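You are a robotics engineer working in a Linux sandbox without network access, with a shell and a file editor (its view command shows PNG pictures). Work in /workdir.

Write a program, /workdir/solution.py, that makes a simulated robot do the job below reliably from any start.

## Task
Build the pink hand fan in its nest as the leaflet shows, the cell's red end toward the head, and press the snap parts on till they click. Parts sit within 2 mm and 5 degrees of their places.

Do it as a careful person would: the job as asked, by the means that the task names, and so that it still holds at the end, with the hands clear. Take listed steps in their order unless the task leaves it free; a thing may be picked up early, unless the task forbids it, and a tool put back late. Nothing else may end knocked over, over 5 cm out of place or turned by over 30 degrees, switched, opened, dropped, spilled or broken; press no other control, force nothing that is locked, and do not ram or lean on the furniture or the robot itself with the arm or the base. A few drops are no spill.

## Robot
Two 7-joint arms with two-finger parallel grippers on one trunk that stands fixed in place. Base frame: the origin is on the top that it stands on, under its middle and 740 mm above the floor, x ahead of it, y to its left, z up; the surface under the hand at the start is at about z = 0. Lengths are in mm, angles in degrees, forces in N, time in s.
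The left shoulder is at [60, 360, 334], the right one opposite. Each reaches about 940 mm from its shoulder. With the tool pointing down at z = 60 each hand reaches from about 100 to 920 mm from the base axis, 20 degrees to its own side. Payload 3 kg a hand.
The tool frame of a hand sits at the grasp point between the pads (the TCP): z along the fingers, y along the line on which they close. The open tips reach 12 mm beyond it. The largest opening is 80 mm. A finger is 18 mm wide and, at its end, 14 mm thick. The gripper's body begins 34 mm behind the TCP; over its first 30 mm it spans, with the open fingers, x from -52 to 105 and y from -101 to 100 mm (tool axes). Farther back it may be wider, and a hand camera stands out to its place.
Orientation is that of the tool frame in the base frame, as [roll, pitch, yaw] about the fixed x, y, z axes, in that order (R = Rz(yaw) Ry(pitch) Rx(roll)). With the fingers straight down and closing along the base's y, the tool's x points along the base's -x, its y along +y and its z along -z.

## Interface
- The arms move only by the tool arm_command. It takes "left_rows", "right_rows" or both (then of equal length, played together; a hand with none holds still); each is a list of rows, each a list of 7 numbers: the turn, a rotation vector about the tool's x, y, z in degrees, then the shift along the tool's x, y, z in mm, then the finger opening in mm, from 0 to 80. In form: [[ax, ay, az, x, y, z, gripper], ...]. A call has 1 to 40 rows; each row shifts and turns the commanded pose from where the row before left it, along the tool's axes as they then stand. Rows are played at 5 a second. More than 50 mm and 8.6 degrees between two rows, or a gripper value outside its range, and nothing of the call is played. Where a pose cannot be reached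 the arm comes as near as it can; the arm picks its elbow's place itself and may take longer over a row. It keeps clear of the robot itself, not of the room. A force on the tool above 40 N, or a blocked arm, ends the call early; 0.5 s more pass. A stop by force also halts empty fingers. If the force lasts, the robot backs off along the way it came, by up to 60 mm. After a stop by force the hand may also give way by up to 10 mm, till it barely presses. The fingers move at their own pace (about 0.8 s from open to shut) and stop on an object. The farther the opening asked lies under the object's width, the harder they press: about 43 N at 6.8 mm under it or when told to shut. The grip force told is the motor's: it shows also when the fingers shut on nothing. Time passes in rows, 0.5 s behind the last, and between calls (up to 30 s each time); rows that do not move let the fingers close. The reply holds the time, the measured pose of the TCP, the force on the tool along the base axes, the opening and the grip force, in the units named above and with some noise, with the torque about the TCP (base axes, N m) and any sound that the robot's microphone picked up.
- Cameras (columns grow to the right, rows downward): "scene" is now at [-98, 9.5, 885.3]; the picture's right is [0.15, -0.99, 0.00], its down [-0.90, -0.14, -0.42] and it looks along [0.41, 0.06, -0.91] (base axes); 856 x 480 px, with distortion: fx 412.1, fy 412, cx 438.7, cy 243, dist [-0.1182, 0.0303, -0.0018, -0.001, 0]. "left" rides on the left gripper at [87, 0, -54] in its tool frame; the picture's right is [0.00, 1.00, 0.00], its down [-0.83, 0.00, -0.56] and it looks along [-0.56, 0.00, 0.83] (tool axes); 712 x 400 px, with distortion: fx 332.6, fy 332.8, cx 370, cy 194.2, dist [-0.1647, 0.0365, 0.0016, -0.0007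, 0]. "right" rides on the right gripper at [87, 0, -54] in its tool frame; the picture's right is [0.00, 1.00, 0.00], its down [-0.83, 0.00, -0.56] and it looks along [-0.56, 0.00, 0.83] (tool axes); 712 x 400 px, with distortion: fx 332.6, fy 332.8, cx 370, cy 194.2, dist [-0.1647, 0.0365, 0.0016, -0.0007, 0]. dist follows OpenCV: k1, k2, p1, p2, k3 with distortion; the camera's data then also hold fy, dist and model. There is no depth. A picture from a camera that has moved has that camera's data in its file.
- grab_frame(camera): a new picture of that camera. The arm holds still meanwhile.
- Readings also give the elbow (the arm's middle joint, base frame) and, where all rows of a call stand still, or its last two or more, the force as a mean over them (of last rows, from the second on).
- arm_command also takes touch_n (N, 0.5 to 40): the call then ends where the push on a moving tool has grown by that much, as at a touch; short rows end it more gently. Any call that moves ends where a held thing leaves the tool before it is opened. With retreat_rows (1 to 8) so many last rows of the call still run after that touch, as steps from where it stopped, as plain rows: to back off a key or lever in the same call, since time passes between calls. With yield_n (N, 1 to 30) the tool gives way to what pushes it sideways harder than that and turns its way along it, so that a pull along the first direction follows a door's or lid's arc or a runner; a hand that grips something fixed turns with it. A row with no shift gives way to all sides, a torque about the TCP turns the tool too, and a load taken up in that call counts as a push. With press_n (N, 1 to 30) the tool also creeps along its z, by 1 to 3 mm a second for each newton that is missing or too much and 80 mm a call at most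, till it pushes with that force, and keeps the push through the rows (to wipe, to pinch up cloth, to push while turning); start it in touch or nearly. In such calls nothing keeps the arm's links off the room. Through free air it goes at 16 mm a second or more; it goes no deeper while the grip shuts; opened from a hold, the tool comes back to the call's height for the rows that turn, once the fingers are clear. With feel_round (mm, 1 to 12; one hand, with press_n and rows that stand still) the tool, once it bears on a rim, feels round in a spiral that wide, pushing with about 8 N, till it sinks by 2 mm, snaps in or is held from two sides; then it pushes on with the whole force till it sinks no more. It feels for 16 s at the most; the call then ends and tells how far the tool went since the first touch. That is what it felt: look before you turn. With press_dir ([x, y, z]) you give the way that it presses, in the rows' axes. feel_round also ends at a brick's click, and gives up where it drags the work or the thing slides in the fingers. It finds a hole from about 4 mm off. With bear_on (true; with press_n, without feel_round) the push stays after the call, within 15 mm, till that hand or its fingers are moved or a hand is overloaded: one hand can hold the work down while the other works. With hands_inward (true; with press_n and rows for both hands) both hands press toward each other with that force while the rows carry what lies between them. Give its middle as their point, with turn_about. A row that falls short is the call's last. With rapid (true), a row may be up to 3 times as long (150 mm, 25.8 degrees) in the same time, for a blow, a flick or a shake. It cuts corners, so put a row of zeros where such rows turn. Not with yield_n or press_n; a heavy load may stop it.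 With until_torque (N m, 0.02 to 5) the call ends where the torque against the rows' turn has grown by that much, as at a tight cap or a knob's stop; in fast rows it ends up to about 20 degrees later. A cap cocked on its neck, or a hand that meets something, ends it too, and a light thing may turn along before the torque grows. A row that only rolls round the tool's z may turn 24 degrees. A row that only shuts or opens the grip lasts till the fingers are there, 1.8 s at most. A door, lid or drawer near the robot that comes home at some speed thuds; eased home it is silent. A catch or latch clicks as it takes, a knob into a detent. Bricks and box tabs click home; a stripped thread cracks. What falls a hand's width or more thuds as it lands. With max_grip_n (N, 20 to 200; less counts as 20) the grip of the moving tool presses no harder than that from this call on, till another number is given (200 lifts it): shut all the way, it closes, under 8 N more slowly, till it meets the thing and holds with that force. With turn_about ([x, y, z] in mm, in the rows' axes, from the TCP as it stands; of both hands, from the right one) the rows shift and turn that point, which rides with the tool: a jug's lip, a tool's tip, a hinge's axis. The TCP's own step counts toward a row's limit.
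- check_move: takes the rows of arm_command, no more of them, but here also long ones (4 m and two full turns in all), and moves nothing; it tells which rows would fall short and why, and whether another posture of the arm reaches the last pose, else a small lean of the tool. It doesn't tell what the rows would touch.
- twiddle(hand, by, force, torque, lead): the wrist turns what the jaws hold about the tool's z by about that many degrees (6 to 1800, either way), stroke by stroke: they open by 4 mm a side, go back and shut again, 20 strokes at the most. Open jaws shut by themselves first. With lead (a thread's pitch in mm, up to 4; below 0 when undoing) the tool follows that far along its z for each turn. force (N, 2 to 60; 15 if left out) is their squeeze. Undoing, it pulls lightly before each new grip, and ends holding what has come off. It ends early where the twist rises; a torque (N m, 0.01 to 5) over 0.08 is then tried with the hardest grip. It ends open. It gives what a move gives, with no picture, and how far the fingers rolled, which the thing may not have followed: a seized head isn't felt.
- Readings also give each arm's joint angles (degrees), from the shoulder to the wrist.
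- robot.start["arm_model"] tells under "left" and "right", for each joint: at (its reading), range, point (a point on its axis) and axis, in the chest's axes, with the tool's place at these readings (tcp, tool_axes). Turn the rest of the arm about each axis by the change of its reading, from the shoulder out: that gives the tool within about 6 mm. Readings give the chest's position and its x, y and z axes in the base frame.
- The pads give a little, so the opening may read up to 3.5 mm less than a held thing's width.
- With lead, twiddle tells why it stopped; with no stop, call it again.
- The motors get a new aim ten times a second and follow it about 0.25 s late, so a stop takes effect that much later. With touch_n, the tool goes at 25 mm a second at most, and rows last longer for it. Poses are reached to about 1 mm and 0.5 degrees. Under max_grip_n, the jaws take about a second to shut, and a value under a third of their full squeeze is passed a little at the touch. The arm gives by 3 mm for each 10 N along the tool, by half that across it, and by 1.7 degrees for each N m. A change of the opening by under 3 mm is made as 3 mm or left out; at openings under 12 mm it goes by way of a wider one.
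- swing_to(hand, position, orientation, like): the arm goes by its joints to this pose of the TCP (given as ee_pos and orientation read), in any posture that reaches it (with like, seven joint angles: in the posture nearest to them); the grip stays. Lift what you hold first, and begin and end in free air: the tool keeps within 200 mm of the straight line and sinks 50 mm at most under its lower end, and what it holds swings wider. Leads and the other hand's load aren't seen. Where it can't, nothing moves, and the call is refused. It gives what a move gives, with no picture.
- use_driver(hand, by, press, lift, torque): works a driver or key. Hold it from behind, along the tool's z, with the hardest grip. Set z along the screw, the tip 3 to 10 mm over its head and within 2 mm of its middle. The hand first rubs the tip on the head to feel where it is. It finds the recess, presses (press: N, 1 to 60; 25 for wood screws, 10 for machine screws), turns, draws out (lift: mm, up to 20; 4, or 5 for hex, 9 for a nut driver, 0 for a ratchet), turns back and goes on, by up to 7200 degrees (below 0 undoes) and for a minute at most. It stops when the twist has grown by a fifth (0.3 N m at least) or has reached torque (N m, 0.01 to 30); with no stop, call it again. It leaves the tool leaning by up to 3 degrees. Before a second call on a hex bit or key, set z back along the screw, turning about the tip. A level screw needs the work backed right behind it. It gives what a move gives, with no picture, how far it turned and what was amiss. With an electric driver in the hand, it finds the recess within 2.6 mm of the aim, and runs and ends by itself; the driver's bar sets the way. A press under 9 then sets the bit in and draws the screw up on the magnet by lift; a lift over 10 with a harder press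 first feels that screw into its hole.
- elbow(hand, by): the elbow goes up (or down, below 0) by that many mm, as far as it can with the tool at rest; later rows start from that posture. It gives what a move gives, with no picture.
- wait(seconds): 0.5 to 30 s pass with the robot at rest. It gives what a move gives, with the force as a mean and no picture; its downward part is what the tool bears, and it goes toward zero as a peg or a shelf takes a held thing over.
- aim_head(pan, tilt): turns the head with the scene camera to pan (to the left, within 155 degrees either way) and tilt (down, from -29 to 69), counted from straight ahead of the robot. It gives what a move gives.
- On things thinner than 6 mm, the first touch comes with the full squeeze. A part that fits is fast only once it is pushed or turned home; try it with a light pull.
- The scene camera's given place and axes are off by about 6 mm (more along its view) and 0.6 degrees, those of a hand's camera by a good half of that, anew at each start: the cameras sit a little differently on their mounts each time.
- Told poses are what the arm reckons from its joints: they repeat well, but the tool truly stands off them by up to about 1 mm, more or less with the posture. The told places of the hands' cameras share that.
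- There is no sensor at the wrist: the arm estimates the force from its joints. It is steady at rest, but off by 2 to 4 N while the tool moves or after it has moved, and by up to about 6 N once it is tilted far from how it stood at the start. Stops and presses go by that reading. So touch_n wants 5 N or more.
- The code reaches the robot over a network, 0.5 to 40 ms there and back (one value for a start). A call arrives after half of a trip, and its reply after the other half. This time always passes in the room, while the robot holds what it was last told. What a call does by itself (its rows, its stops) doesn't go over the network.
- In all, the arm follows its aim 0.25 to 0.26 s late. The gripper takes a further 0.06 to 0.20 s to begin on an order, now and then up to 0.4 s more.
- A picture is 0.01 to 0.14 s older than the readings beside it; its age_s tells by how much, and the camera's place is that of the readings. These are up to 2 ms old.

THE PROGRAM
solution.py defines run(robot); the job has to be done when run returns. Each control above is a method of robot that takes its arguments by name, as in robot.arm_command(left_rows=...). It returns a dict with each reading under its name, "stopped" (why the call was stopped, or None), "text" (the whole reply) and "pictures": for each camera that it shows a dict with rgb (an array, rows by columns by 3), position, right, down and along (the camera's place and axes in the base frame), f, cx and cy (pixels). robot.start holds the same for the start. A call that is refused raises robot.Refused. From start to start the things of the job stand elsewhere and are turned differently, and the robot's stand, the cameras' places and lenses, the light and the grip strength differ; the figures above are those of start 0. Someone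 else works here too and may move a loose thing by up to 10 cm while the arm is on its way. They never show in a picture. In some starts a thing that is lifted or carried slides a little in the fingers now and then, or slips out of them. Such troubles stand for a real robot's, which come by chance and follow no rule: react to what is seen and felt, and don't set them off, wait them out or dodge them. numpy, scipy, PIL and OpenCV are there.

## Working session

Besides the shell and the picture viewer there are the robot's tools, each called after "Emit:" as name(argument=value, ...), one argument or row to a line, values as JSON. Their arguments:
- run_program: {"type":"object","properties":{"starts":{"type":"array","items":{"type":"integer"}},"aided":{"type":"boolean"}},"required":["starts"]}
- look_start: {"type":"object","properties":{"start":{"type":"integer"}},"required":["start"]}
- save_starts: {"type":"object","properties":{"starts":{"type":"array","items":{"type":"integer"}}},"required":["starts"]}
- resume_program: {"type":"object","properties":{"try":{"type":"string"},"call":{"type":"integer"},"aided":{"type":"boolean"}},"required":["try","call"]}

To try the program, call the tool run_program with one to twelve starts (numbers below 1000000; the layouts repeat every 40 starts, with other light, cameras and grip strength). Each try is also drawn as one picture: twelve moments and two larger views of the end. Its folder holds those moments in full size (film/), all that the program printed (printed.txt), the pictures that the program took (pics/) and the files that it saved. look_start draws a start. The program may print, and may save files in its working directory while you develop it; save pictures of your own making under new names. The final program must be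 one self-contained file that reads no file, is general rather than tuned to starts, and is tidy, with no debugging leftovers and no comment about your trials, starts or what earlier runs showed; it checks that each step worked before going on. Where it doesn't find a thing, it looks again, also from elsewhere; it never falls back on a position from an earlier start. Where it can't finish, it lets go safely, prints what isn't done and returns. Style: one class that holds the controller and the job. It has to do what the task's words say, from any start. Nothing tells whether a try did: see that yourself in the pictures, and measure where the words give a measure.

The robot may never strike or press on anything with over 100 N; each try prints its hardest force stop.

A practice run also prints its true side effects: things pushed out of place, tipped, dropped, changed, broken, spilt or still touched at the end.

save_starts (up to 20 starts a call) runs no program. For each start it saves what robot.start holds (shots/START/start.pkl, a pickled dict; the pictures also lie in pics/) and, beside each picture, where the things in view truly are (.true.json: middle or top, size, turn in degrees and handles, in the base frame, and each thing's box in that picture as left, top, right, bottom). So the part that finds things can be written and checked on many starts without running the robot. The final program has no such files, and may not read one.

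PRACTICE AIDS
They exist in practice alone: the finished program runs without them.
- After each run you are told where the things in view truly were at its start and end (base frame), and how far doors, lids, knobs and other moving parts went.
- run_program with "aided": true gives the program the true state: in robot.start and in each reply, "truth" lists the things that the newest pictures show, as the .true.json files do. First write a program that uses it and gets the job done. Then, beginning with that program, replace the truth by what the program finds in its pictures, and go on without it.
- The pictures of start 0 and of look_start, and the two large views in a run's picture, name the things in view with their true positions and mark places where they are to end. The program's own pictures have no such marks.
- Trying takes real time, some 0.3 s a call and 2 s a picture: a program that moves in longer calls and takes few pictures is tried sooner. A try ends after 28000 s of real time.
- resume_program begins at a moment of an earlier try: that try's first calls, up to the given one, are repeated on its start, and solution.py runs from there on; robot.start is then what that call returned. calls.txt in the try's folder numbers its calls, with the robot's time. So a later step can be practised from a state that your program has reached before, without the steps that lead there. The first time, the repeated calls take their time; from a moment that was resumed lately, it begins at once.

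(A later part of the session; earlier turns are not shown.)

```bash
cd /workdir; cat dev/src/70_calib.py; cat dev/src/50_maps.py
```

```text
class FanBuilder(FanBuilder):  #JOIN
    def is_hidden(self, point, tool):
        """Whether something in the room stands between a point and the camera of a hand at this pose."""
        return clearance(np.linspace(placed(tool, EYE), point, 30), 3.0, self.room).min() < 0

    def view_from(self, side, point, distance, yaws):
        """Aims a hand's camera at a point from the easiest of some directions and returns its view, or None."""
        bodies, in_tool, options = self.obstacles(), self.tool_balls(side), []
        for yaw in yaws:
            tool = shift(*point, yaw) @ DOWN @ shift(*-(EYE + distance * GAZE))
            posture, cost = self.posture_for(side, [tool], bodies, in_tool)
            options.append((posture, cost - 30 * (yaw == yaws[0]) + 500 * self.is_hidden(point, tool)))
        for posture, _ in sorted(options, key=lambda option: option[1])[:3]:
            if posture is not None and self.take_turn(side) and self.travel(side, posture):
                return self.snap(side)
        return None

    def look_down_on(self, point, distances):
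        """A view of a point from well above, with whichever hand gets there, or None."""
        sides = sorted(self.nest_for, key=lambda side: abs(norm((point - SHOULDER[side])[:2]) - 450))
        views = (self.view_from(side, point, distance, range(0, 360, 45)) for distance in distances for side in sides)
        return next(filter(None, views), None)

    def find_nest(self, view, near, radius):
        """The pose of the nest in a view, or None. Its plate sets the camera's white balance."""
        fits = [fit_pose([view], self.station(MODELS), pose @ flip, [5, 5, 5, 0.1, 0.1, 3], (8, 5, 3, 2.5))
                for _, pose in spot(view, "nest", near, radius, 2)
                for flip in (np.eye(4), shift(-120, yaw=180))]
        fit = max(fits, key=lambda fit: fit.count)
        if fit.share < 0.4 or fit.count < 100:
            return None
        spots = np.array([[(x, y, PLATE) for x in range(-170, 50, 6) for y in (-60, -52, -44, -36, 36, 60)]])
        colours, seen = top_view(view, placed(fit.pose, spots))
        plate = np.median(colours[seen], 0)
        self.gains[view.camera] = self.gains[view.camera] * plate[1] / plate
        return fit.pose

    def find_room(self, view):
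        """Places the leaflet, the next station's leaflet, and a wall at the mat's far edge and at its left one."""
        yaws = yaw_of(self.nest) + np.arange(-9, 10, 3)
        self.leaflet = match(view, LOOKS["leaflet"], placed(self.nest, (140, 0, 0)), 100, yaws)[0][1]
        colours, seen = top_view(view, map_points(0))
        mat = cv2.erode((is_mat(colours) & seen).astype(np.uint8), np.ones((9, 9))) > 0
        far, left = placed(inv(self.nest), map_points(0)[mat]).max(0)[:2] + 7
        walls = [prism(oblong(far, 2000, -2000, 2000), 0, 1500), prism(oblong(-2000, 2000, left, 2000), 0, 1500)]
        leaflets = posed(self.leaflet, [solid(tent(5))]) + posed(self.nest @ shift(100, -900), [solid(tent(25))])
        self.room = ROBOT_BODY + posed(self.nest, walls) + leaflets

    def get_bearings(self):
        """Finds the nest and the room with the scene camera, which looks round if it must."""
        view, (pan, tilt) = self.view_of("scene", self.robot.start["pictures"]["scene"]), (0, 60)
        for aside in (0, 25, -25, 50, -50, None):
            pose = self.find_nest(view, (380, 150, 0), 420)
            if pose is not None:
                self.nest = shift(*pose[:2, 3], 0, yaw_of(pose))
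                self.find_room(view)
                return self.carve(view)
            if aside is not None:
                for side in SIDES:
                    self.glide(side, shift(-30, 0, 50) @ self.tool(side))
                self.call("aim_head", pan=pan + aside, tilt=tilt)
                view = self.snap("scene")
        raise RuntimeError("the nest was not found")

    def rise(self, side):
        """Lifts a hand above the leaflet's top edge; fingers that are close to its sheet first follow its slope."""
        fingers = finger_balls(self.opening[side])
        if clearance(placed(self.tool(side), fingers[:, :3]), fingers[:, 3], posed(self.leaflet, [solid(tent(0))])).min() < 35:
            self.glide(side, shift(*self.leaflet[:3, :3] @ (14, 0, 40)) @ self.tool(side), 5, touch_n=7)
        if self.tool(side)[2, 3] < 320:
            self.glide(side, shift(z=330 - self.tool(side)[2, 3]) @ self.tool(side))

    def calibrate(self, side):
        """Finds how a hand's camera sits on its mount from views of the nest from several sides."""
        nest, views = self.nest, []
        for x, distance, yaws in ((-55, 250, (0, 30, -30)), (10, 165, (-90, -60, -30)), (-130, 165, (-90, -60, -120)),
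                                  (-130, 165, (90, 60, 120)), (10, 165, (90, 60, 30))):
            view = self.view_from(side, placed(nest, (x, 0, PLATE)), distance, yaws)
            if view and not views:
                seen = self.find_nest(view, nest[:3, 3], 50)
                nest = nest if seen is None else shift(*seen[:2, 3], 0, yaw_of(nest))
            views += [view] if view else []
        if len(views) < 3:
            return
        cameras = [inv(view.pose) @ nest for view in views]

        def poses_for(numbers):
            return [inv(nudge(numbers[:6])) @ camera @ nudge(numbers[6:12]) @ shift(*offset)
                    for camera, offset in zip(cameras, numbers[12:].reshape(-1, 3))]

        spread = np.r_[5, 5, 5, 0.5, 0.5, 0.5, 8, 8, 0.02, 0.01, 0.01, 2, np.full(3 * len(views), 0.06)]
        numbers, share, _ = fit_edges(views, NEST, poses_for, spread, (24, 16, 10, 6, 4, 3, 2.5, 2.5))
        if share > 0.5:
            self.mount[side] = self.mount[side] @ nudge(numbers[:6])
            self.nest = self.nest_for[side] = nest @ nudge(numbers[6:12])

    # ------------------------------------------------------------ finding the parts

    def carve(self, view):
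        """Adds what a view shows of bare mat and known things to the map of where nothing unknown stands."""
        points = map_points(0)
        colours, seen = top_view(view, points)
        if view.camera in SIDES:
            seen &= norm(points - view.pose[:3, 3], axis=-1) < 3 * view.pose[2, 3]
        self.flat |= seen & (is_mat(colours) | silhouette(view.pose[:3, 3], self.known_bodies(), 12))
        unknown = cv2.morphologyEx((~self.flat).astype(np.uint8), cv2.MORPH_OPEN, np.ones((5, 5)))
        self.clutter = CELL * cv2.distanceTransform(1 - unknown, cv2.DIST_L2, 5)

    def note_parts(self, view, names, near, radius):
        """Enters the things that a view shows by their colours."""
        view = SimpleNamespace(**vars(view))
        leaflet = posed(inv(view.pose) @ self.leaflet, [solid(tent(8))])
        view.covers = view.covers + leaflet * bool((leaflet[0].corners[:, 2] > 0.5 * norm(leaflet[0].corners, axis=1)).all())
        for name in names:
            taken = [] if name in PARTS and PARTS[name].rides else self.known_bodies()
            centre = np.concatenate([body.corners for body in MODELS[name]]).mean(0) * (1, 1, 0) + (0, 0, 2)
            options = [(score * 0.6 ** sum(other == name and norm(place - pose[:3, 3]) < 25 for other, place in self.misled),
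                        pose) for score, pose in spot(view, name, near, radius)
                       if clearance(placed(pose, centre)[None], 0.0, taken + self.room)[0] > 0]
            score, pose = max(options, key=lambda option: option[0], default=(0, None))
            if score > (PARTS[name].least if name in PARTS else 0.6):
                self.places[name] = pose

    def survey(self):
        """Looks over the table with both arms parked, and starts a new list and map of what lies on it."""
        for side in SIDES:
            self.park(side)
        view = self.snap("scene")
        seen = self.find_nest(view, self.nest[:3, 3], 50)
        if seen is not None and self.nest_for:
            self.mount["scene"] = self.mount["scene"] @ inv(view.pose) @ self.nest @ inv(seen) @ view.pose
        view = self.view_of("scene", self.state["pictures"]["scene"])
        self.find_room(view)
        self.places, self.flat = {}, footprints() | silhouette((0, 0, 1e6), self.room[len(ROBOT_BODY):], 14)
        wanted = ["back shell", "front guard", "rotor", "badge", "handle shell", "cell rest", "clamp ring", "motor",
                  "push button", "cell", "switch board"]
        self.note_parts(view, [name for name in wanted if name not in self.built], placed(self.nest, (-110, 0, 0)), 520)
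        self.carve(view)

    def search(self, name):
        """Looks for a part that is not on the list: with the scene camera, then from above with the hands."""
        self.survey()
        missed = [place for other, place in self.misled if other == name]
        first = missed[:2] + [placed(self.nest, (-60, 0, 0))] * (name in self.slipped)
        spots = [placed(self.nest, (x, y, 0)) for x in (-330, -130, 60, 230) for y in (-380, -150, 150, 380)
                 if x < 100 or abs(y) > 200]
        while name not in self.places and spots:
            hidden = map_points(0)[~self.flat][::20]
            unseen = [(norm(hidden - point, axis=1) < 130).sum() for point in spots]
            point = first.pop(0) if first else spots.pop(int(np.argmax(unseen)))
            view = self.look_down_on(point, (300, 220))
            if view:
                missing = [other for other in PARTS if other not in self.places and other not in self.built]
                self.note_parts(view, missing, point, 260)
                fit = None if name in self.places else self.identify(view, name, shift(*point), 200)
                if fit and fit.share > 0.7 and all(norm(place - fit.pose[:3, 3]) > 25 for place in missed):
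                    self.places[name] = fit.pose
                self.carve(view)
        if name not in self.places and missed:
            self.misled = [entry for entry in self.misled if entry[0] != name]
            self.survey()
        return name in self.places

    def fit_part(self, view, name, guess):
        """Fits a part's edges from a rough pose: flat on the mat or, where that suits them better, raised or leaning."""
        model, yaw = MODELS[name], 6 if name in TURNS else 0.01
        guesses = [guess @ shift(yaw=angle) for angle in range(0, 360, {"handle shell": 180, "switch board": 90}.get(name, 360))]
        flat = max((fit_pose([view], model, shift(*start[:2, 3], 0, yaw_of(start)), [5, 5, 0.02, 0.01, 0.01, yaw],
                             (*first, 5, 3, 2.5)) for start in guesses for first in ((8,), (20, 12, 8))),
                   key=lambda fit: fit.count)
        if flat.share > 0.5 and not (PARTS[name].rides or name in self.slipped or guess[2, 3] > 2):
            return flat
        toward = (view.pose[:3, 3] - guess[:3, 3]) / view.pose[2, 3]
        leans = [np.eye(4), turn(1, 18), turn(1, -18)] + [turn(0, 18), turn(0, -18)] * (name != "cell")
        spread = [5, 5, 5, 0.01 if name == "cell" else 10, 10, yaw]
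        free = max((fit_pose([view], model, shift(*toward * rise) @ start @ lean, spread, (12, 8, 5, 3, 2.5, 2.5))
                    for start in (flat.pose, *guesses) for rise in (0, 10) for lean in leans), key=lambda fit: fit.count)
        askew = free.pose[2, 3] > 2 or tilt_of(free.pose) > 6
        return free if askew and free.count > 1.1 * flat.count else flat

    def fit_toppled(self, view, name, guess):
        """The fit of a part that lies on its side or upside down near a rough pose, or None if it looks upright."""
        model, rests = TOPPLES[name]
        camera, middle, fits = view.pose[:3, 3], model[0].corners.mean(0), []
        ray, floor = placed(guess, middle) - camera, guess[2, 3] - grounded(guess, model)[2, 3]
        for rest in rests:
            rest = shift(*-placed(rest, middle)[:2]) @ rest
            point = camera + ray * (floor + placed(rest, middle)[2] - camera[2]) / ray[2]
            same = PARTS[name].round and abs(rest[2, 2]) > 0.99
            for yaw in yaw_of(guess) + np.arange(0, 360, 360 if same else 30):
                fits.append(fit_pose([view], posed(rest, model), shift(*point[:2], floor, yaw),
                                     [5, 5, 3 if floor > 2 else 0.6, 0.01, 0.01, 15], (14, 8, 5, 3, 2.5)))
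                fits[-1].pose = fits[-1].pose @ rest
        best = max(fits, key=lambda fit: fit.count * fit.share ** 2)
        return best if is_toppled(best.pose) and best.share > 0.5 else None

    def depth_in_plate(self, name, pose, height):
        """How far the point at some height under a part's middle lies inside the nest's plate."""
        point = placed(pose, (PARTS[name].main.x, 0, 0)) + (0, 0, height)
        return -clearance(point[None], 0.0, posed(self.nest, NEST[:1]))[0]

    def identify(self, view, name, believed, radius):
        """The best fit of a part's edges at its likely places round a pose, or None.

        A part that has slipped from a hand is also sought on top of the nest and the fan, and toppled.
        """
        fit = self.fit_toppled(view, name, believed) if is_toppled(believed) else None
        if fit and fit.share > 0.6:
            return fit
        leads = spot(view, name, believed[:3, 3] * (1, 1, 0), radius, 2)
        for height in range(10, 51, 8) if name in self.slipped else ():
            leads += [lead for lead in spot(view, name, placed(self.nest, (-60, 0, height)), 130, 1)
                      if self.depth_in_plate(name, lead[1], 5 - height) > -10]
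        leads.sort(key=lambda lead: -lead[0])
        close = sum(score > 0.85 * leads[0][0] for score, _ in leads[:3])
        hunch = match(view, LOOKS[name], believed[:3, 3], 2, [yaw_of(believed)])
        rated = []
        for group in (leads[:close] + hunch, leads[close:3]):
            for score, guess in (lead for lead in group if lead[0] > 0.5 * PARTS[name].least):
                fit = self.fit_part(view, name, guess)
                toppled = self.fit_toppled(view, name, guess) if name in self.slipped & set(TOPPLES) else None
                fit = toppled if toppled and (tilt_of(fit.pose) < 1 or toppled.share > fit.share - 0.25) else fit
                if fit.share > 0.4 and fit.count > 20 and self.depth_in_plate(name, fit.pose, 2.5) < 1:
                    if fit.share > 0.75:
                        return fit
                    rated.append((score * fit.share ** 2, fit))
            if rated:
                return max(rated, key=lambda option: option[0])[1]
        return None

    def examine(self, view, name):
        """Measures a part, and the things round it, in a hand's view. A part that isn't there leaves the list.

        Tells whether the measure is sure: a good fit, or one that bears out what was believed.
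        """
        believed = self.places.pop(name)
        for other, pose in self.places.items():
            if tilt_of(pose) < 1 and in_sight(view, placed(inv(view.pose), pose[:3, 3]), 20):
                fit = fit_pose([view], MODELS[other], pose, [4, 4, 0.02, 0.01, 0.01, 3 if other in TURNS else 0.01])
                if fit.share > 0.6 and fit.count > 25:
                    self.places[other] = fit.pose
        fit, steady = self.identify(view, name, believed, 130), False
        if fit:
            change = inv(believed) @ fit.pose
            turned = abs(wrapped(yaw_of(change), 360 if name == "handle shell" else TURNS.get(name, (1,))[0]))
            steady = norm(change[:3, 3]) < 3.5 and max(turned, tilt_of(change)) < 6
        if steady or (fit and fit.share > 0.5):
            self.places[name] = fit.pose
        else:
            self.misled.append((name, believed[:3, 3]))
        self.carve(view)
        return name in self.places and (steady or fit.share > 0.7)

# ---------------------------------------------------------------- maps of the table

CELL = 2.0                              # side of a map cell
MAP_CORNER = np.array([-160.0, -800.0])
MAP_SHAPE = (500, 940)                  # cells along x and along y
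CLUTTER = 70.0                          # how tall anything is taken to be that is neither bare mat nor a known thing
# Colours under light in which the nest's plate is 200, 200, 200.
PALETTE = {"mat": [(30, 92, 94), (18, 55, 56)], "green": [(36, 85, 48)], "pink": [(205, 155, 183), (140, 96, 118)],
           "yellow": [(220, 190, 60)], "gold": [(225, 188, 110)], "brass": [(135, 120, 90)], "white": [(205, 208, 218)],
           "grey": [(118, 124, 136)], "black": [(52, 60, 65), (24, 27, 29)], "blue": [(55, 95, 190)], "red": [(200, 55, 55)]}


def map_cells(points):
    cells = np.clip(((points[..., :2] - MAP_CORNER) / CELL).round().astype(int), 0, np.array(MAP_SHAPE) - 1)
    return cells[..., 0], cells[..., 1]


def map_points(height):
    cells = np.indices(MAP_SHAPE).transpose(1, 2, 0)
    return np.dstack([MAP_CORNER + CELL * cells, np.full(MAP_SHAPE, height)])


def footprints():
    """The map cells at the arms' bases."""
    return np.min([norm((map_points(0) - SHOULDER[side])[..., :2], axis=-1) for side in SIDES], 0) < 115


def fill(canvas, corners, value):
    """Paints the convex hull of some corners, given as columns and rows."""
    hull = cv2.convexHull((np.asarray(corners) * 16).round().astype(np.int32))
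    cv2.fillConvexPoly(canvas, hull, value, cv2.LINE_8, 4)


def top_view(view, points):
    """The colours that a view shows at some points, and which of them it sees."""
    free = np.ones(view.rgb.shape[:2], np.uint8)
    for body in view.covers:
        fill(free, project(view, body.corners), 0)
    points = placed(inv(view.pose), points)
    seen = in_sight(view, points, 1)
    pixels = project(view, np.where(seen[..., None], points, (0, 0, 1))).astype(np.float32)
    return cv2.remap(view.rgb, pixels, None, cv2.INTER_LINEAR), seen & (cv2.remap(free, pixels, None, 0) > 0)


def is_mat(colours):
    red, green, blue = np.moveaxis(colours, -1, 0)
    return (red < 0.68 * green) & (blue > 0.66 * green) & (blue < 1.2 * green)


def colour_shares(colours):
    """For each colour of the palette, how well each pixel goes with it."""
    def features(rgb):
        red, green, blue = np.moveaxis(np.log(np.asarray(rgb, np.float32) + 10), -1, 0)
        return np.stack([red - green, blue - green, 0.35 * green], -1)

    pixels = features(colours)
    likes = [sum(np.exp(-((pixels - shade) ** 2).sum(-1) / 0.03) for shade in features(shades)) + 1e-12
             for shades in PALETTE.values()]
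    return dict(zip(PALETTE, likes / np.sum(likes, 0)))


def stencils(look, pose, camera, half):
    """Masks, by colour, of a thing as a camera sees it against the table, and a mask of its surroundings."""
    labels, names = np.zeros((4 * half + 2, 4 * half + 2), np.uint8), [None]
    for colours, corners in look:
        points = placed(pose, corners)
        points = camera + (points - camera) * ((camera[2] - pose[2, 3]) / (camera[2] - points[:, 2:]))
        names += [colours] * (colours not in names)
        fill(labels, (points - pose[:3, 3])[:, 1::-1] * 2 / CELL + 2 * half + 0.5, names.index(colours))
    away = cv2.distanceTransform((labels == 0).astype(np.uint8), cv2.DIST_L2, 3) * CELL / 2
    masks = [(name, labels == i) for i, name in enumerate(names) if name] + [(None, (away > 3) & (away < 10))]
    return [(name, cv2.resize(mask.astype(np.float32), None, fx=0.5, fy=0.5, interpolation=cv2.INTER_AREA))
            for name, mask in masks if mask.any()]


def match(view, look, near, radius, yaws, count=1):
    """The best scores and poses for a thing's colours within a square round a point; none in a grazing view."""
    reach = max(norm(corners[:, :2], axis=1).max() + 1.5 * corners[:, 2].max() for _, corners in look)
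    half, span = int((1.15 * reach + 12) / CELL), int(radius / CELL)
    offsets = CELL * (np.indices((2 * (span + half) + 1,) * 2).transpose(1, 2, 0) - span - half)
    colours, seen = top_view(view, near + np.dstack([offsets, 0 * offsets[..., 0]]))
    shares = colour_shares(colours)
    maps = {name: sum(shares[colour] for colour in name.split()) for name, _ in look if name}
    main = next(iter(maps))
    other = (0.4 if {"grey", "black"} & set(main.split()) else 0.85) * (1 - maps[main])
    maps[None] = np.maximum(shares["mat"] + 0.7 * shares["green"], other)
    maps = {name: np.where(seen, values, 0.25).astype(np.float32) for name, values in maps.items()}
    scores = []
    for yaw in yaws:
        masks = stencils(look, shift(*near, yaw), view.pose[:3, 3], half)
        if len(masks) < 2:
            return []
        agree = [cv2.matchTemplate(maps[name], mask / mask.sum(), cv2.TM_CCORR) for name, mask in masks]
        weights = [mask.sum() ** 0.3 for _, mask in masks[:-1]]
        scores.append(np.exp(np.average(np.log(np.maximum(agree[:-1], 0.02)), 0, weights)) * agree[-1])
    best, found = np.max(scores, 0), []
    for _ in range(count):
        row, column = np.unravel_index(best.argmax(), best.shape)
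        yaw = yaws[np.argmax([score[row, column] for score in scores])]
        found.append((best[row, column], shift(*near + CELL * np.array([row - span, column - span, 0]), yaw)))
        cv2.circle(best, (int(column), int(row)), int(max(20, 0.6 * reach) / CELL), 0, -1)
    return found


def spot(view, name, near, radius, count=3):
    """Likely places of a thing in a view, best first, each as a score and a pose."""
    period, step = TURNS.get(name, (1, 1))
    found = []
    for _, pose in match(view, LOOKS[name], np.asarray(near, float), radius, np.arange(0, period, step), count):
        yaws = yaw_of(pose) + (step * np.arange(-2, 3) / 3 if period > 1 else np.zeros(1))
        found += match(view, LOOKS[name], pose[:3, 3], 16, yaws)
    return sorted(found, key=lambda item: -item[0])


def silhouette(camera, bodies, margin):
    """The map cells that some bodies hide from a camera's place, with a margin round them."""
    hidden = np.zeros(MAP_SHAPE, np.uint8)
    for body in bodies:
        shadow = camera + (body.corners - camera) * (camera[2] / np.maximum(camera[2] - body.corners[:, 2:], 20))
        fill(hidden, (np.r_[shadow, body.corners][:, :2] - MAP_CORNER)[:, ::-1] / CELL, 1)
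    return cv2.dilate(hidden, cv2.getStructuringElement(cv2.MORPH_ELLIPSE, (2 * int(margin / CELL) + 1,) * 2)) > 0
```

```bash
cd /workdir; cat dev/src/40_parts.py; cat dev/hooks.py; cat dev/replay.py
```

```text
# ---------------------------------------------------------------- the nest and the parts

PLATE = 10.0        # top of the nest's plate
NEST = [prism(oblong(-188, 68, -68, 68), 0, PLATE, "pale", "top"),
        prism(oblong(-177, -168.6, -12, 12), PLATE, 17, "dark", "top bottom"),
        *(prism(oblong(-158, -140, y, y + 9.3), PLATE, 17, "dark", "top bottom") for y in (17.7, -27)),
        *(prism(sector(48.7, 57, a - 20, a + 20), PLATE, 17, "dark", "top bottom") for a in (0, 115, -115)),
        *(prism(circle(4, x, y), PLATE, 11, "dark", "top bottom") for x in (-178, 58) for y in (58, -58))]
BLADE = np.array([(11.5, -5.9), (25.4, -11.6), (36.9, -11.5), (40.5, -4.6), (40.3, 8.7), (36.2, 13.4), (11.7, 3.5)])


def dot(outline, height, tint):
    """A flat mark or a hole in a top face."""
    return prism(outline, height, height + 0.02, tint, "top bottom")


# Each model has its origin at its underside and, where it has a direction, +x toward the fan's head.
MODELS = {
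    "back shell": [prism(circle(48), 0, 14, "pink"), prism(circle(45.5), 14, 17.2, "pink", "top"),
                   prism(oblong(-168.2, -44, -17.1, 17.1), 0, 9.7, "pink", "top bottom"),
                   prism(oblong(-92.5, -89.6, -6, 6), 9.7, 18.7, "red", "top sides")],
    "motor": [prism(circle(12), 0, 13), prism(circle(11.7), 13, 14, "pale", "top crease"), dot(circle(9.75), 14, "dark"),
              dot(circle(7.1), 14.02, "light"), prism(circle(3.55), 14.04, 18, "yellow"), prism(circle(1.5), 18, 25)],
    "clamp ring": [prism(circle(16.7), 0, 10, "black", "top crease"), dot(circle(7.75), 10, "dark")],
    "rotor": [prism(circle(12.5), 0, 14, "yellow", "top crease"),
              *(prism(BLADE, -0.5, 0.5, "yellow", "top bottom", shift(z=4.1, yaw=a) @ turn(0, 16.5))
                for a in range(38, 360, 60))],
    "front guard": [prism(circle(48.1), 0.3, 23.1, "light", "top bottom sides crease"),
                    prism(circle(13.85), 24, 32, "pale", "top crease")],
    "badge": [prism(circle(17.2), 0, 10.2, "yellow", "top crease")],
    "cell": posed(shift(z=9) @ turn(1, 90), [prism(circle(9), -32.3, 22.3, "blue"), prism(circle(9), 22.3, 31.4, "red"),
                                             prism(circle(9), 31.4, 32.5, "blue", "face")]),
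    "switch board": [prism(oblong(-20, 12, -12, 12), 0, 1.6, "green", "top bottom"),
                     prism(oblong(-6, 6, -6, 6), 1.6, 9.3, "black"), prism(circle(3), 9.3, 18.8, "light", "top sides"),
                     prism(oblong(-18, -12.4, -3, 3), 1.6, 2.6, "black", "top bottom"),
                     *(dot(circle(2, -15, y)[::2], 1.6, "dark") for y in (7.5, -7.5))],
    "handle shell": [prism(oblong(-59.3, 59.3, -17.1, 17.1), 0, 17.4, "pink"), dot(circle(4.5, 40.5), 17.4, "dark")],
    "push button": [prism(circle(7.5), 0.4, 8, "light", "bottom sides"), prism(circle(7.15), 8, 9, "light", "top")],
}


def grounded(pose, model):
    """A pose, raised or lowered until the model rests on the mat."""
    return shift(z=-min(placed(pose, body.corners)[:, 2].min() for body in model)) @ pose


def topples(model, *turns):
    """A part's model as it looks from any side, and the poses in which it can rest, from their axes and angles."""
    return model, [grounded(turn(*way), model) for way in ((1, 0), *turns)]


# The parts that can land on their side or upside down when they slip from a hand.
TOPPLES = {
    "motor": topples([prism(circle(12), 0, 14, "pale"), *MODELS["motor"][2:5], prism(circle(1.5), 18, 25, "pale", "sides")],
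                     (1, 90), (1, 134)),
    "clamp ring": topples([prism(circle(16.7), 0, 10, "black"), dot(circle(7.75), 10, "dark"),
                           dot(circle(12.2), -0.02, "dark")], (1, 90), (1, 180)),
    "badge": topples([prism(circle(17.2), 0, 10.2, "yellow"), dot(circle(14), -0.02, "dark")], (1, 90), (1, 180)),
    "switch board": topples(MODELS["switch board"] + [dot(circle(2, -15, y)[::2], -0.02, "dark") for y in (7.5, -7.5)],
                            (1, 118), (1, -135), (0, 118), (0, -118)),
    "handle shell": topples(MODELS["handle shell"] + [dot(oblong(-57.6, 57.6, -15.4, 15.4), -0.02, "dark")],
                            (1, 90), (1, -90), (1, 180)),
    "push button": topples(MODELS["push button"] + [dot(circle(3.7), 0.38, "dark")], (1, 90), (1, 180)),
}


def is_toppled(pose):
    return bool(tilt_of(pose) > 65)


def patch(colours, outline, bottom, top):
    return colours, np.array([[*corner, z] for z in (bottom, top) for corner in outline])


# What each thing looks like: patches of colour, painted in turn. A patch without a colour may have any.
LOOKS = {
    "nest": [patch("white grey black pink gold brass", oblong(-188, 68, -68, 68), 0, PLATE)],
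    "cell rest": [patch("grey white", oblong(-50, 50, -45, 45), 0, 5)],
    "back shell": [patch("pink red", oblong(-168, -44, -17, 17), 0, 11), patch("pink", circle(48), 0, 18),
                   patch("pink grey black", circle(41), 17, 18)],
    "motor": [patch("", circle(12), 0, 14), patch("grey black brass white", circle(11.5), 13, 14),
              patch("grey black brass", circle(10), 13, 14), patch("", circle(7), 14, 15),
              patch("brass gold yellow", circle(4), 14, 17)],
    "clamp ring": [patch("black", circle(17), 0, 10), patch("mat black", circle(9), 9, 10)],
    "rotor": [("yellow gold brass", body.corners) for body in MODELS["rotor"]],
    "front guard": [patch("white grey", circle(48), 0, 23), patch("white grey black", circle(44), 22, 23),
                    patch("white", circle(14), 24, 32)],
    "badge": [patch("", circle(18), 0, 10), patch("gold brass", circle(17.5), 9, 10)],
    "cell": [("blue", MODELS["cell"][0].corners), ("red pink", MODELS["cell"][1].corners),
             *(("", placed(shift(x, 0, 9) @ turn(1, 90), level(circle(9), 0))) for x in (-32.3, 32.5))],
    "switch board": [patch("green", oblong(-20, 12, -12, 12), 0, 1.6), patch("black green grey", oblong(-6, 6, -6, 6), 2, 9),
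                     patch("white grey", circle(2.5), 10, 19)],
    "handle shell": [patch("pink", oblong(-59.5, 59.5, -17, 17), 0, 17)],
    "push button": [patch("white grey black", circle(7.5), 0, 9), patch("white grey", circle(6), 8, 9)],
}
# After what turn a thing looks the same again, and in what steps it is sought.
TURNS = {"nest": (360, 10), "cell rest": (180, 10), "back shell": (360, 8), "rotor": (60, 10), "cell": (360, 15),
         "switch board": (360, 20), "handle shell": (180, 10)}


def tent(margin):
    """The leaflet, with its origin under the middle of its lower edge."""
    return np.array([[x, y, z] for y in (-210 - margin, 210 + margin)
                     for x, z in ((-margin, 0), (193, 0), (92 - margin, 266 + margin), (104, 266 + margin))], float)


LOOKS["leaflet"] = [("", tent(0)), (" ".join(("white", "grey", "black", "pink", "gold", "brass", "yellow")),
                                    np.array([[x, y, z] for y in (-210, 210) for x, z in ((0, 0), (14, 40))], float))]
# The rest's saddles and ribs are entered for both ways in which its plate may lie.
CELL_REST = [prism(oblong(-50, 50, -45, 45), 0, 5, "pale", "top"),
             *(prism(oblong(x - 13, x + 13, y - half, y + half), 5, 18) for x in (25, -25)
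               for y, half in ((23.5, 3.5), (0, 7), (-23.5, 3.5)))]


FOOT = np.r_[circle(72)[::6], [(4, 96), (4, -96), (-150, 72), (-150, -72)]]
ARM_BASE = [solid(np.r_[level(FOOT, 0), level(FOOT, 8), level(circle(58)[::5], 142), level(oblong(-140, 0, -55, 55), 100)]),
            solid(np.r_[level(circle(58)[::5], 142), level(oblong(-55, 55, -130, 130), 290),
                        level(oblong(-55, 55, -130, 130), 395)])]
ROBOT_BODY = [prism(circle(54), 0, 47), prism(oblong(-45, 45, -36, 36), 47, 87), prism(oblong(-130, 76, -28, 28), 87, 110),
              prism(circle(21), 0, 860, pose=shift(z=60) @ turn(1, -6.5)),
              *(body for side in SIDES for body in posed(shift(*SHOULDER[side][:2]), ARM_BASE))]
# The controller lets no hand but its fingers come inside these.
COLUMNS = [prism(circle(103, *SHOULDER[side][:2])[::4], 0, 400) for side in SIDES]

ANY, ACROSS, LENGTHWISE = range(0, 360, 20), (0, 180), (90, 270)


def hold(width, tips, top, x=0, yaws=ACROSS):
    """A way to hold a part: the width between the pads, how low the fingertips go, how high the part is there,
    the place along the part and the yaws of the hand."""
    return SimpleNamespace(width=width, tips=tips, top=top, x=x, yaws=yaws)


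def part(seat, least, main, *spare, turns=(0,), snaps=0, thumb=(0, 0), rides=False, shy=0):
    """How a part is handled.

    seat: x and z of its place in the back shell. turns: the yaws at which it may go there.
    least: the lowest colour score worth a closer look. rides: whether it is apt to lie on other things.
    main: the hold that serves to fit it. spare: holds that only get it out of a tight spot.
    snaps: how far it stands proud of its seat before it clicks in, if it does.
    thumb: height of its top and the opening of the fingers that press on it.
    shy: how far from the fan's head it keeps while it comes down past it.
    """
    return SimpleNamespace(seat=shift(seat[0], 0, seat[1]), least=least, main=main, spare=spare or [main], turns=turns,
                           round=len(turns) > 1, snaps=snaps, thumb=thumb, rides=rides, shy=shy)


# In the order of the leaflet.
PARTS = {
    "back shell": part((0, 0), 0.4, hold(34.3, 1.5, 9.7, -66), *(hold(34.3, 1, 9.7, x) for x in (-66, -90, -115))),
    "motor": part((0, 3), 0.5, hold(24, 6.8, 14, yaws=ANY), *(hold(24, tips, 14, yaws=ANY) for tips in (1, 5)), turns=ANY),
    "clamp ring": part((0, 9), 0.52, hold(34, 1.5, 10, yaws=ANY), hold(34, 0.5, 10, yaws=ANY),
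                       turns=ANY, snaps=1.5, thumb=(10, 14)),
    "rotor": part((0, 20), 0.55, hold(25, 8.3, 14, yaws=ANY), turns=range(0, 360, 60), snaps=1.5, thumb=(14, 0)),
    "front guard": part((0, 14), 0.53, hold(28, 24.8, 32, yaws=ANY), turns=ANY, snaps=1.5, thumb=(32, 0)),
    "badge": part((0, 38), 0.68, hold(36, 2, 10, yaws=ANY), hold(36, 0.5, 10, yaws=ANY),
                  turns=ANY, snaps=1.5, thumb=(10, 0)),
    "cell": part((-126.6, 4.6), 0.42, hold(18, 6.5, 13),
                 *(hold(18, tips, 13, x) for tips in (1.5, 6.5) for x in (0, 12, -12, 23, -23)),
                 *(hold(65, tips, 18, yaws=LENGTHWISE) for tips in (3, 11.5)), snaps=5.2, thumb=(18, 0), rides=True),
    "switch board": part((-68, 14), 0.3, hold(12, 3, 9.3), hold(12, 2.5, 9.3, yaws=range(0, 360, 90)),
                         hold(6, 10.5, 18.8, yaws=ANY), rides=True),
    "handle shell": part((-108.5, 10.2), 0.55, hold(34, 4, 17.4),
                         *(hold(34, tips, 17.4, x) for tips in (2, 11.5) for x in (0, 25, -25, 45, -45)),
                         snaps=1.5, thumb=(17, 0), shy=2.5),
    "push button": part((-68, 28), 0.62, hold(15, 2, 9, yaws=ANY), hold(15, 0.3, 9, yaws=ANY),
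                        turns=ACROSS, snaps=1.5, thumb=(9, 0)),
}
MODELS["cell rest"] = CELL_REST
# What fingers have to keep clear of: the back shell's head is a bowl.
SOLIDS = {**MODELS, "back shell": [prism(circle(48), 0, 4), *MODELS["back shell"][2:],
                                   *(prism(sector(46, 48, a, a + 45), 0, 17.2) for a in range(0, 360, 45))]}
HOVER = 50.0        # how far above a grip or a seat the hand stops to look


def main_grip(name, yaw):
    """The tool's pose, in a part's frame, for the hold that serves to fit it."""
    main = PARTS[name].main
    return shift(main.x, 0, main.tips, yaw) @ DOWN @ shift(z=-TIP)


def grip_at(tool, width, odd, plain=False, drawn=None, sweep=0, openings=None, rest=np.eye(4)):
    """A pose of the tool at a part of some width, and how odd a way to take it that is.

    plain: whether it is the hold that serves to fit the part. drawn: where the hand draws the part to and lets go.
    sweep: how far to one side of the part the hand stands, if it only sweeps it to its middle.
    openings: how wide the fingers may be on the way down. rest: the part's pose over a spot where it is set down.
    """
    return SimpleNamespace(tool=tool, width=width, odd=odd, plain=plain, drawn=drawn, sweep=sweep, rest=rest,
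                           openings=openings or [width + 15, width + 9])


def outward(point):
    """The level way from the axis of the nearer arm's base to a point."""
    return min(((point - SHOULDER[side]) * (1, 1, 0) for side in SIDES), key=norm)
import pickle,time,traceback
np.set_printoptions(suppress=True,linewidth=200,precision=2)
def six(T): return np.r_[T[:3,3],turn_vector(T)]
TN={'fan back shell':'back shell','small fan motor':'motor','motor clamp ring':'clamp ring','six-bladed rotor':'rotor','front guard':'front guard','guard badge':'badge','rechargeable cell':'cell','switch board':'switch board','handle shell':'handle shell','push button':'push button','hand fan leaflet':'leaflet','cell rest':'cell rest'}
import builtins
LOG=open('log.txt','w')
def print(*a,**k):
    builtins.print(*a,file=LOG,flush=True)
    if str(a[0]).startswith(('The fan','Stopped','real')): builtins.print(*a)
FOLLOW=[]; follow0=follow
def follow(*a):
    r=follow0(*a); FOLLOW.append(r.max()); return r
class Dev(FanBuilder):
    def __init__(s,robot):
        super().__init__(robot); s.shots=[]; s.truth={}; s.note(robot.start); s.tag=''; s.n=0; s.pressing=False; s.log=None
    def note(s,r):
        for t in r.get('truth') or []: s.truth[TN.get(t['name'],t['name'])]=t
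    def call(s,c,**a):
        try: r=super().call(c,**a)
        except s.robot.Refused as e:
            print('  REFUSED',c,a.get('hand'),np.round(a.get('position',0)),np.round(s.joints(a['hand'])).astype(int).tolist() if 'hand' in a else '',np.round(a.get('like',0)).astype(int).tolist(),str(e)[:30]); raise
        s.note(r); s.n+=1
        if c=='swing_to' and (r['stopped'] or np.abs(s.joints(a['hand'])-a['like']).max()>8): print('  swing',a['hand'],np.round(a['position']),np.round(a['like']),np.round(s.joints(a['hand'])-a['like']),r['stopped'])
        if s.pressing and c=='arm_command': side=[k for k in SIDES if k+'_rows' in a][0]; s.plog.append('%.1f/%.0f'%((s.tool(side)-s.goal)[2,3],s.force(side)[2]))
        if r.get('heard') and not s.pressing: print('  HEARD',r['heard'],s.n)
        if r.get('stopped') and 'as much as was asked' not in r['stopped']: print('  STOP',s.n,c,r['stopped'][:200])
        if 'feel_round' in a: print('  FEEL',r['stopped'])
        return r
    def snap(s,cam):
        v=super().snap(cam); d=dict(vars(v)); d['rgb']=np.clip(v.rgb,0,255).astype('u1'); d['tag']=s.tag; d['mount']=s.mount[cam]
        if cam in SIDES: d['tool']=s.tool(cam); d['w']=s.state[cam+'_grip_width']
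        d.update(truth=dict(s.truth),nest=s.nest,fan=s.fan,built=list(s.built),places=dict(s.places),held=s.held and {k:v for k,v in vars(s.held).items() if k!='view'},time=s.state['time'],flat=np.packbits(s.flat),room=[solid(b.corners) for b in s.room],leaflet=s.leaflet,nest_for=dict(s.nest_for),joints={k:s.joints(k) for k in SIDES}); s.shots.append(d); return v
    def route(s,side,goal,refused):
        t=time.process_time(); p=super().route(side,goal,refused); t=time.process_time()-t
        if p is None or len(p)>2 or t>1: print('  route',side,np.round(tool_at(side,goal)[:3,3]),None if p is None else len(p),len(refused),round(t,1))
        return p
    def calibrate(s,side):
        s.tag='nest'; super().calibrate(side); print('calib',side,six(s.mount[side]),six(s.nest_for[side])[[0,1,5]] if side in s.nest_for else None,s.gains[side],s.state['time'])
    def survey(s):
        s.tag='scene'; super().survey(); print('survey',s.n,' '.join(f'{n.split()[-1]}({p[0,3]:.0f},{p[1,3]:.0f})' for n,p in s.places.items()))
    def search(s,n):
        print(' search',n); r=super().search(n); print(' search ->',r); return r
    def install(s,n): print('=====',n,s.n,s.state['time']); super().install(n)
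    def hover_over(s,n,f):
        s.tag='hover '+n; return super().hover_over(n,f)
    def choose_grip(s,n,f,leaning=True):
        t=time.process_time(); g=super().choose_grip(n,f,leaning)
        if not leaning: print(' handy?',n,np.round(s.places[n][:2,3]),round(yaw_of(s.places[n])),g and (g.side,round(g.cost),g.direct)); return g
        print(' grip',n,None if g is None else (g.side,round(g.cost),'direct' if g.direct else 'aside',g.opening,round(yaw_of(g.tool@DOWN)),round(tilt_of(g.tool@DOWN)),'drawn' if g.drawn is not None else '','blind' if g.blind else '',g.sweep or '',np.round(g.posture).astype(int).tolist()),round(time.process_time()-t,1)); return g
    def fit_part(s,v,n,g):
        f=super().fit_part(v,n,g); print(' fit',n,six(f.pose)[:3],round(yaw_of(f.pose)),'tilt',round(tilt_of(f.pose)),round(f.share,2),f.count); return f
    def examine(s,v,n):
        r=super().examine(v,n)
        if not r: print(' unsure',n,n in s.places)
        return r
    def take(s,n,g):
        r=super().take(n,g); print(' take',r,s.n,s.state[g.side+'_grip_width'],s.state[g.side+'_finger_force']); return r
    def measure_grip(s,g,v):
        s.shots[-1]['tag']='gripped '+s.held.name; was=s.held.pose; super().measure_grip(g,v); print(' gripped',six(s.held.pose@inv(was))[[0,1,2,5]],s.rel())
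    def rel(s):
        t=s.truth.get(s.held.name)
        return t and ('TRUE',placed(inv(s.tool(s.held.side)),t['centre']).round(1).tolist(),t['tilt'],round(wrapped(t['yaw']+90-yaw_of(s.tool(s.held.side)@DOWN),180)))
    def glide(s,side,goal,step=20.0,**o):
        r=super().glide(side,goal,step,**o)
        if s.log is not None: s.log.append((s.tool(side)-goal)[:3,3].round(1).tolist())
        return r
    def follow_slide(s,v):
        r=super().follow_slide(v); print(' slide',r,six(s.held.pose@inv(s.held.gripped))[[0,2,4]],np.round(FOLLOW[-4:],2),s.rel()); return r
    def fit_fan(s,v):
        p=super().fit_fan(v); print(' fan',six(inv(s.nest_for[v.camera])@p@inv(s.fan))[[0,1,2,5]],six(s.fan)[[0,1,5]]); return p
    def lower(s,side,goal,*o):
        s.log=[]; h=super().lower(side,goal,*o); s.goal=goal; print(' lower',round(h,1),s.log[-3:],s.force(side),s.n); s.log=None; return h
    def press(s,side,limit,lowest,rest):
        n=s.n; s.plog=[]; s.pressing=True; super().press(side,limit,lowest,rest); s.pressing=False; print(' press',s.clicked,' '.join(s.plog),(s.tool(side)-s.goal)[:2,3])
    def insert(s):
        s.tag='over '+s.held.name; n=s.held.name; r=super().insert()
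        t=s.truth.get(n); print(' insert',r,t and (t['centre'],t['foot_top_z'],t['yaw'],t['tilt'])); return r
    def move_aside(s,n,**k): print('--- move aside',n,k); return super().move_aside(n,**k)
    def put_aside(s):
        n=s.held.name; s.tag='aside '+n; r=super().put_aside(); print(' aside',n,r,six(s.places[n])[[0,1,5]] if n in s.places else None); return r
def run(robot):
    x=Dev(robot); t=time.time()
    try: x.build()
    finally: pickle.dump(x.shots,open('shots.pkl','wb')); print('real',round(time.time()-t),'cpu',round(time.process_time()))
from t_map import *
def replay(run,i):
    """The builder as it stood at shot i."""
    S=load(run); s=int(run.split('start')[1])%40; d=pickle.load(open(f'/workdir/shots/{s}/start.pkl','rb')); b=FanBuilder(SimpleNamespace(start=d))
    i%=len(S); v=S[i]
    for side in SIDES: b.state[side+'_joint angles']=PARKED; b.nest_for[side]=v.nest
    if hasattr(v,'flat'):
        b.room=v.room; b.leaflet=v.leaflet; b.nest_for=v.nest_for; b.flat=np.unpackbits(v.flat)[:np.prod(MAP_SHAPE)].reshape(MAP_SHAPE)>0; b.nest=v.nest; b.places=dict(v.places); b.built=list(v.built); b.fan=v.fan
        unknown=cv2.morphologyEx((~b.flat).astype(np.uint8),cv2.MORPH_OPEN,np.ones((5,5))); b.clutter=CELL*cv2.distanceTransform(1-unknown,cv2.DIST_L2,5)
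        return b,S
    for k,u in enumerate(S[:i+1]):
        if u.tag=='nest' or u.held: continue
        w=S[min(k+1,i)]; b.nest=w.nest; b.places=dict(w.places); b.built=list(w.built); b.fan=w.fan
        if u.camera=='scene': b.find_room(u); b.flat=footprints()
        b.carve(u)
    b.places=dict(v.places); b.built=list(v.built); b.fan=v.fan
    return b,S
def around(b,p,r=200,sc=1.5):
    im=draw(b,p[0]-r,p[0]+r,p[1]-r,p[1]+r,sc); g=np.indices(im.shape[:2]).transpose(1,2,0)/sc
    row,col=map_cells(np.dstack([p[0]+r-g[...,0],p[1]+r-g[...,1]])); im[b.clutter[row,col]==0]//=2; return im
def why(b,name,n=8):
    G=list(b.plain_grips(name))+list(b.leaning_grips(name)); print(len(G),'grips')
    for g in sorted(G,key=lambda g:g.odd)[:n]:
        hand=np.r_[HAND_BALLS,finger_balls(g.width+9)]; P=placed(g.tool,hand[:,:3]); gap=b.gaps(P,hand[:,3],b.obstacles(name)); t=P[:,2]-hand[:,3]+10*(hand[:,2]>-20)
        print(round(g.odd),g.width,g.tool[:3,3],g.tool[:3,2],round(gap.min(),1),hand[gap.argmin()],round(t.min(),1),[round(min(999,b.posture_for(side,[g.tool@shift(z=-HOVER),g.tool],b.obstacles(),hand)[1])) for side in SIDES])
```

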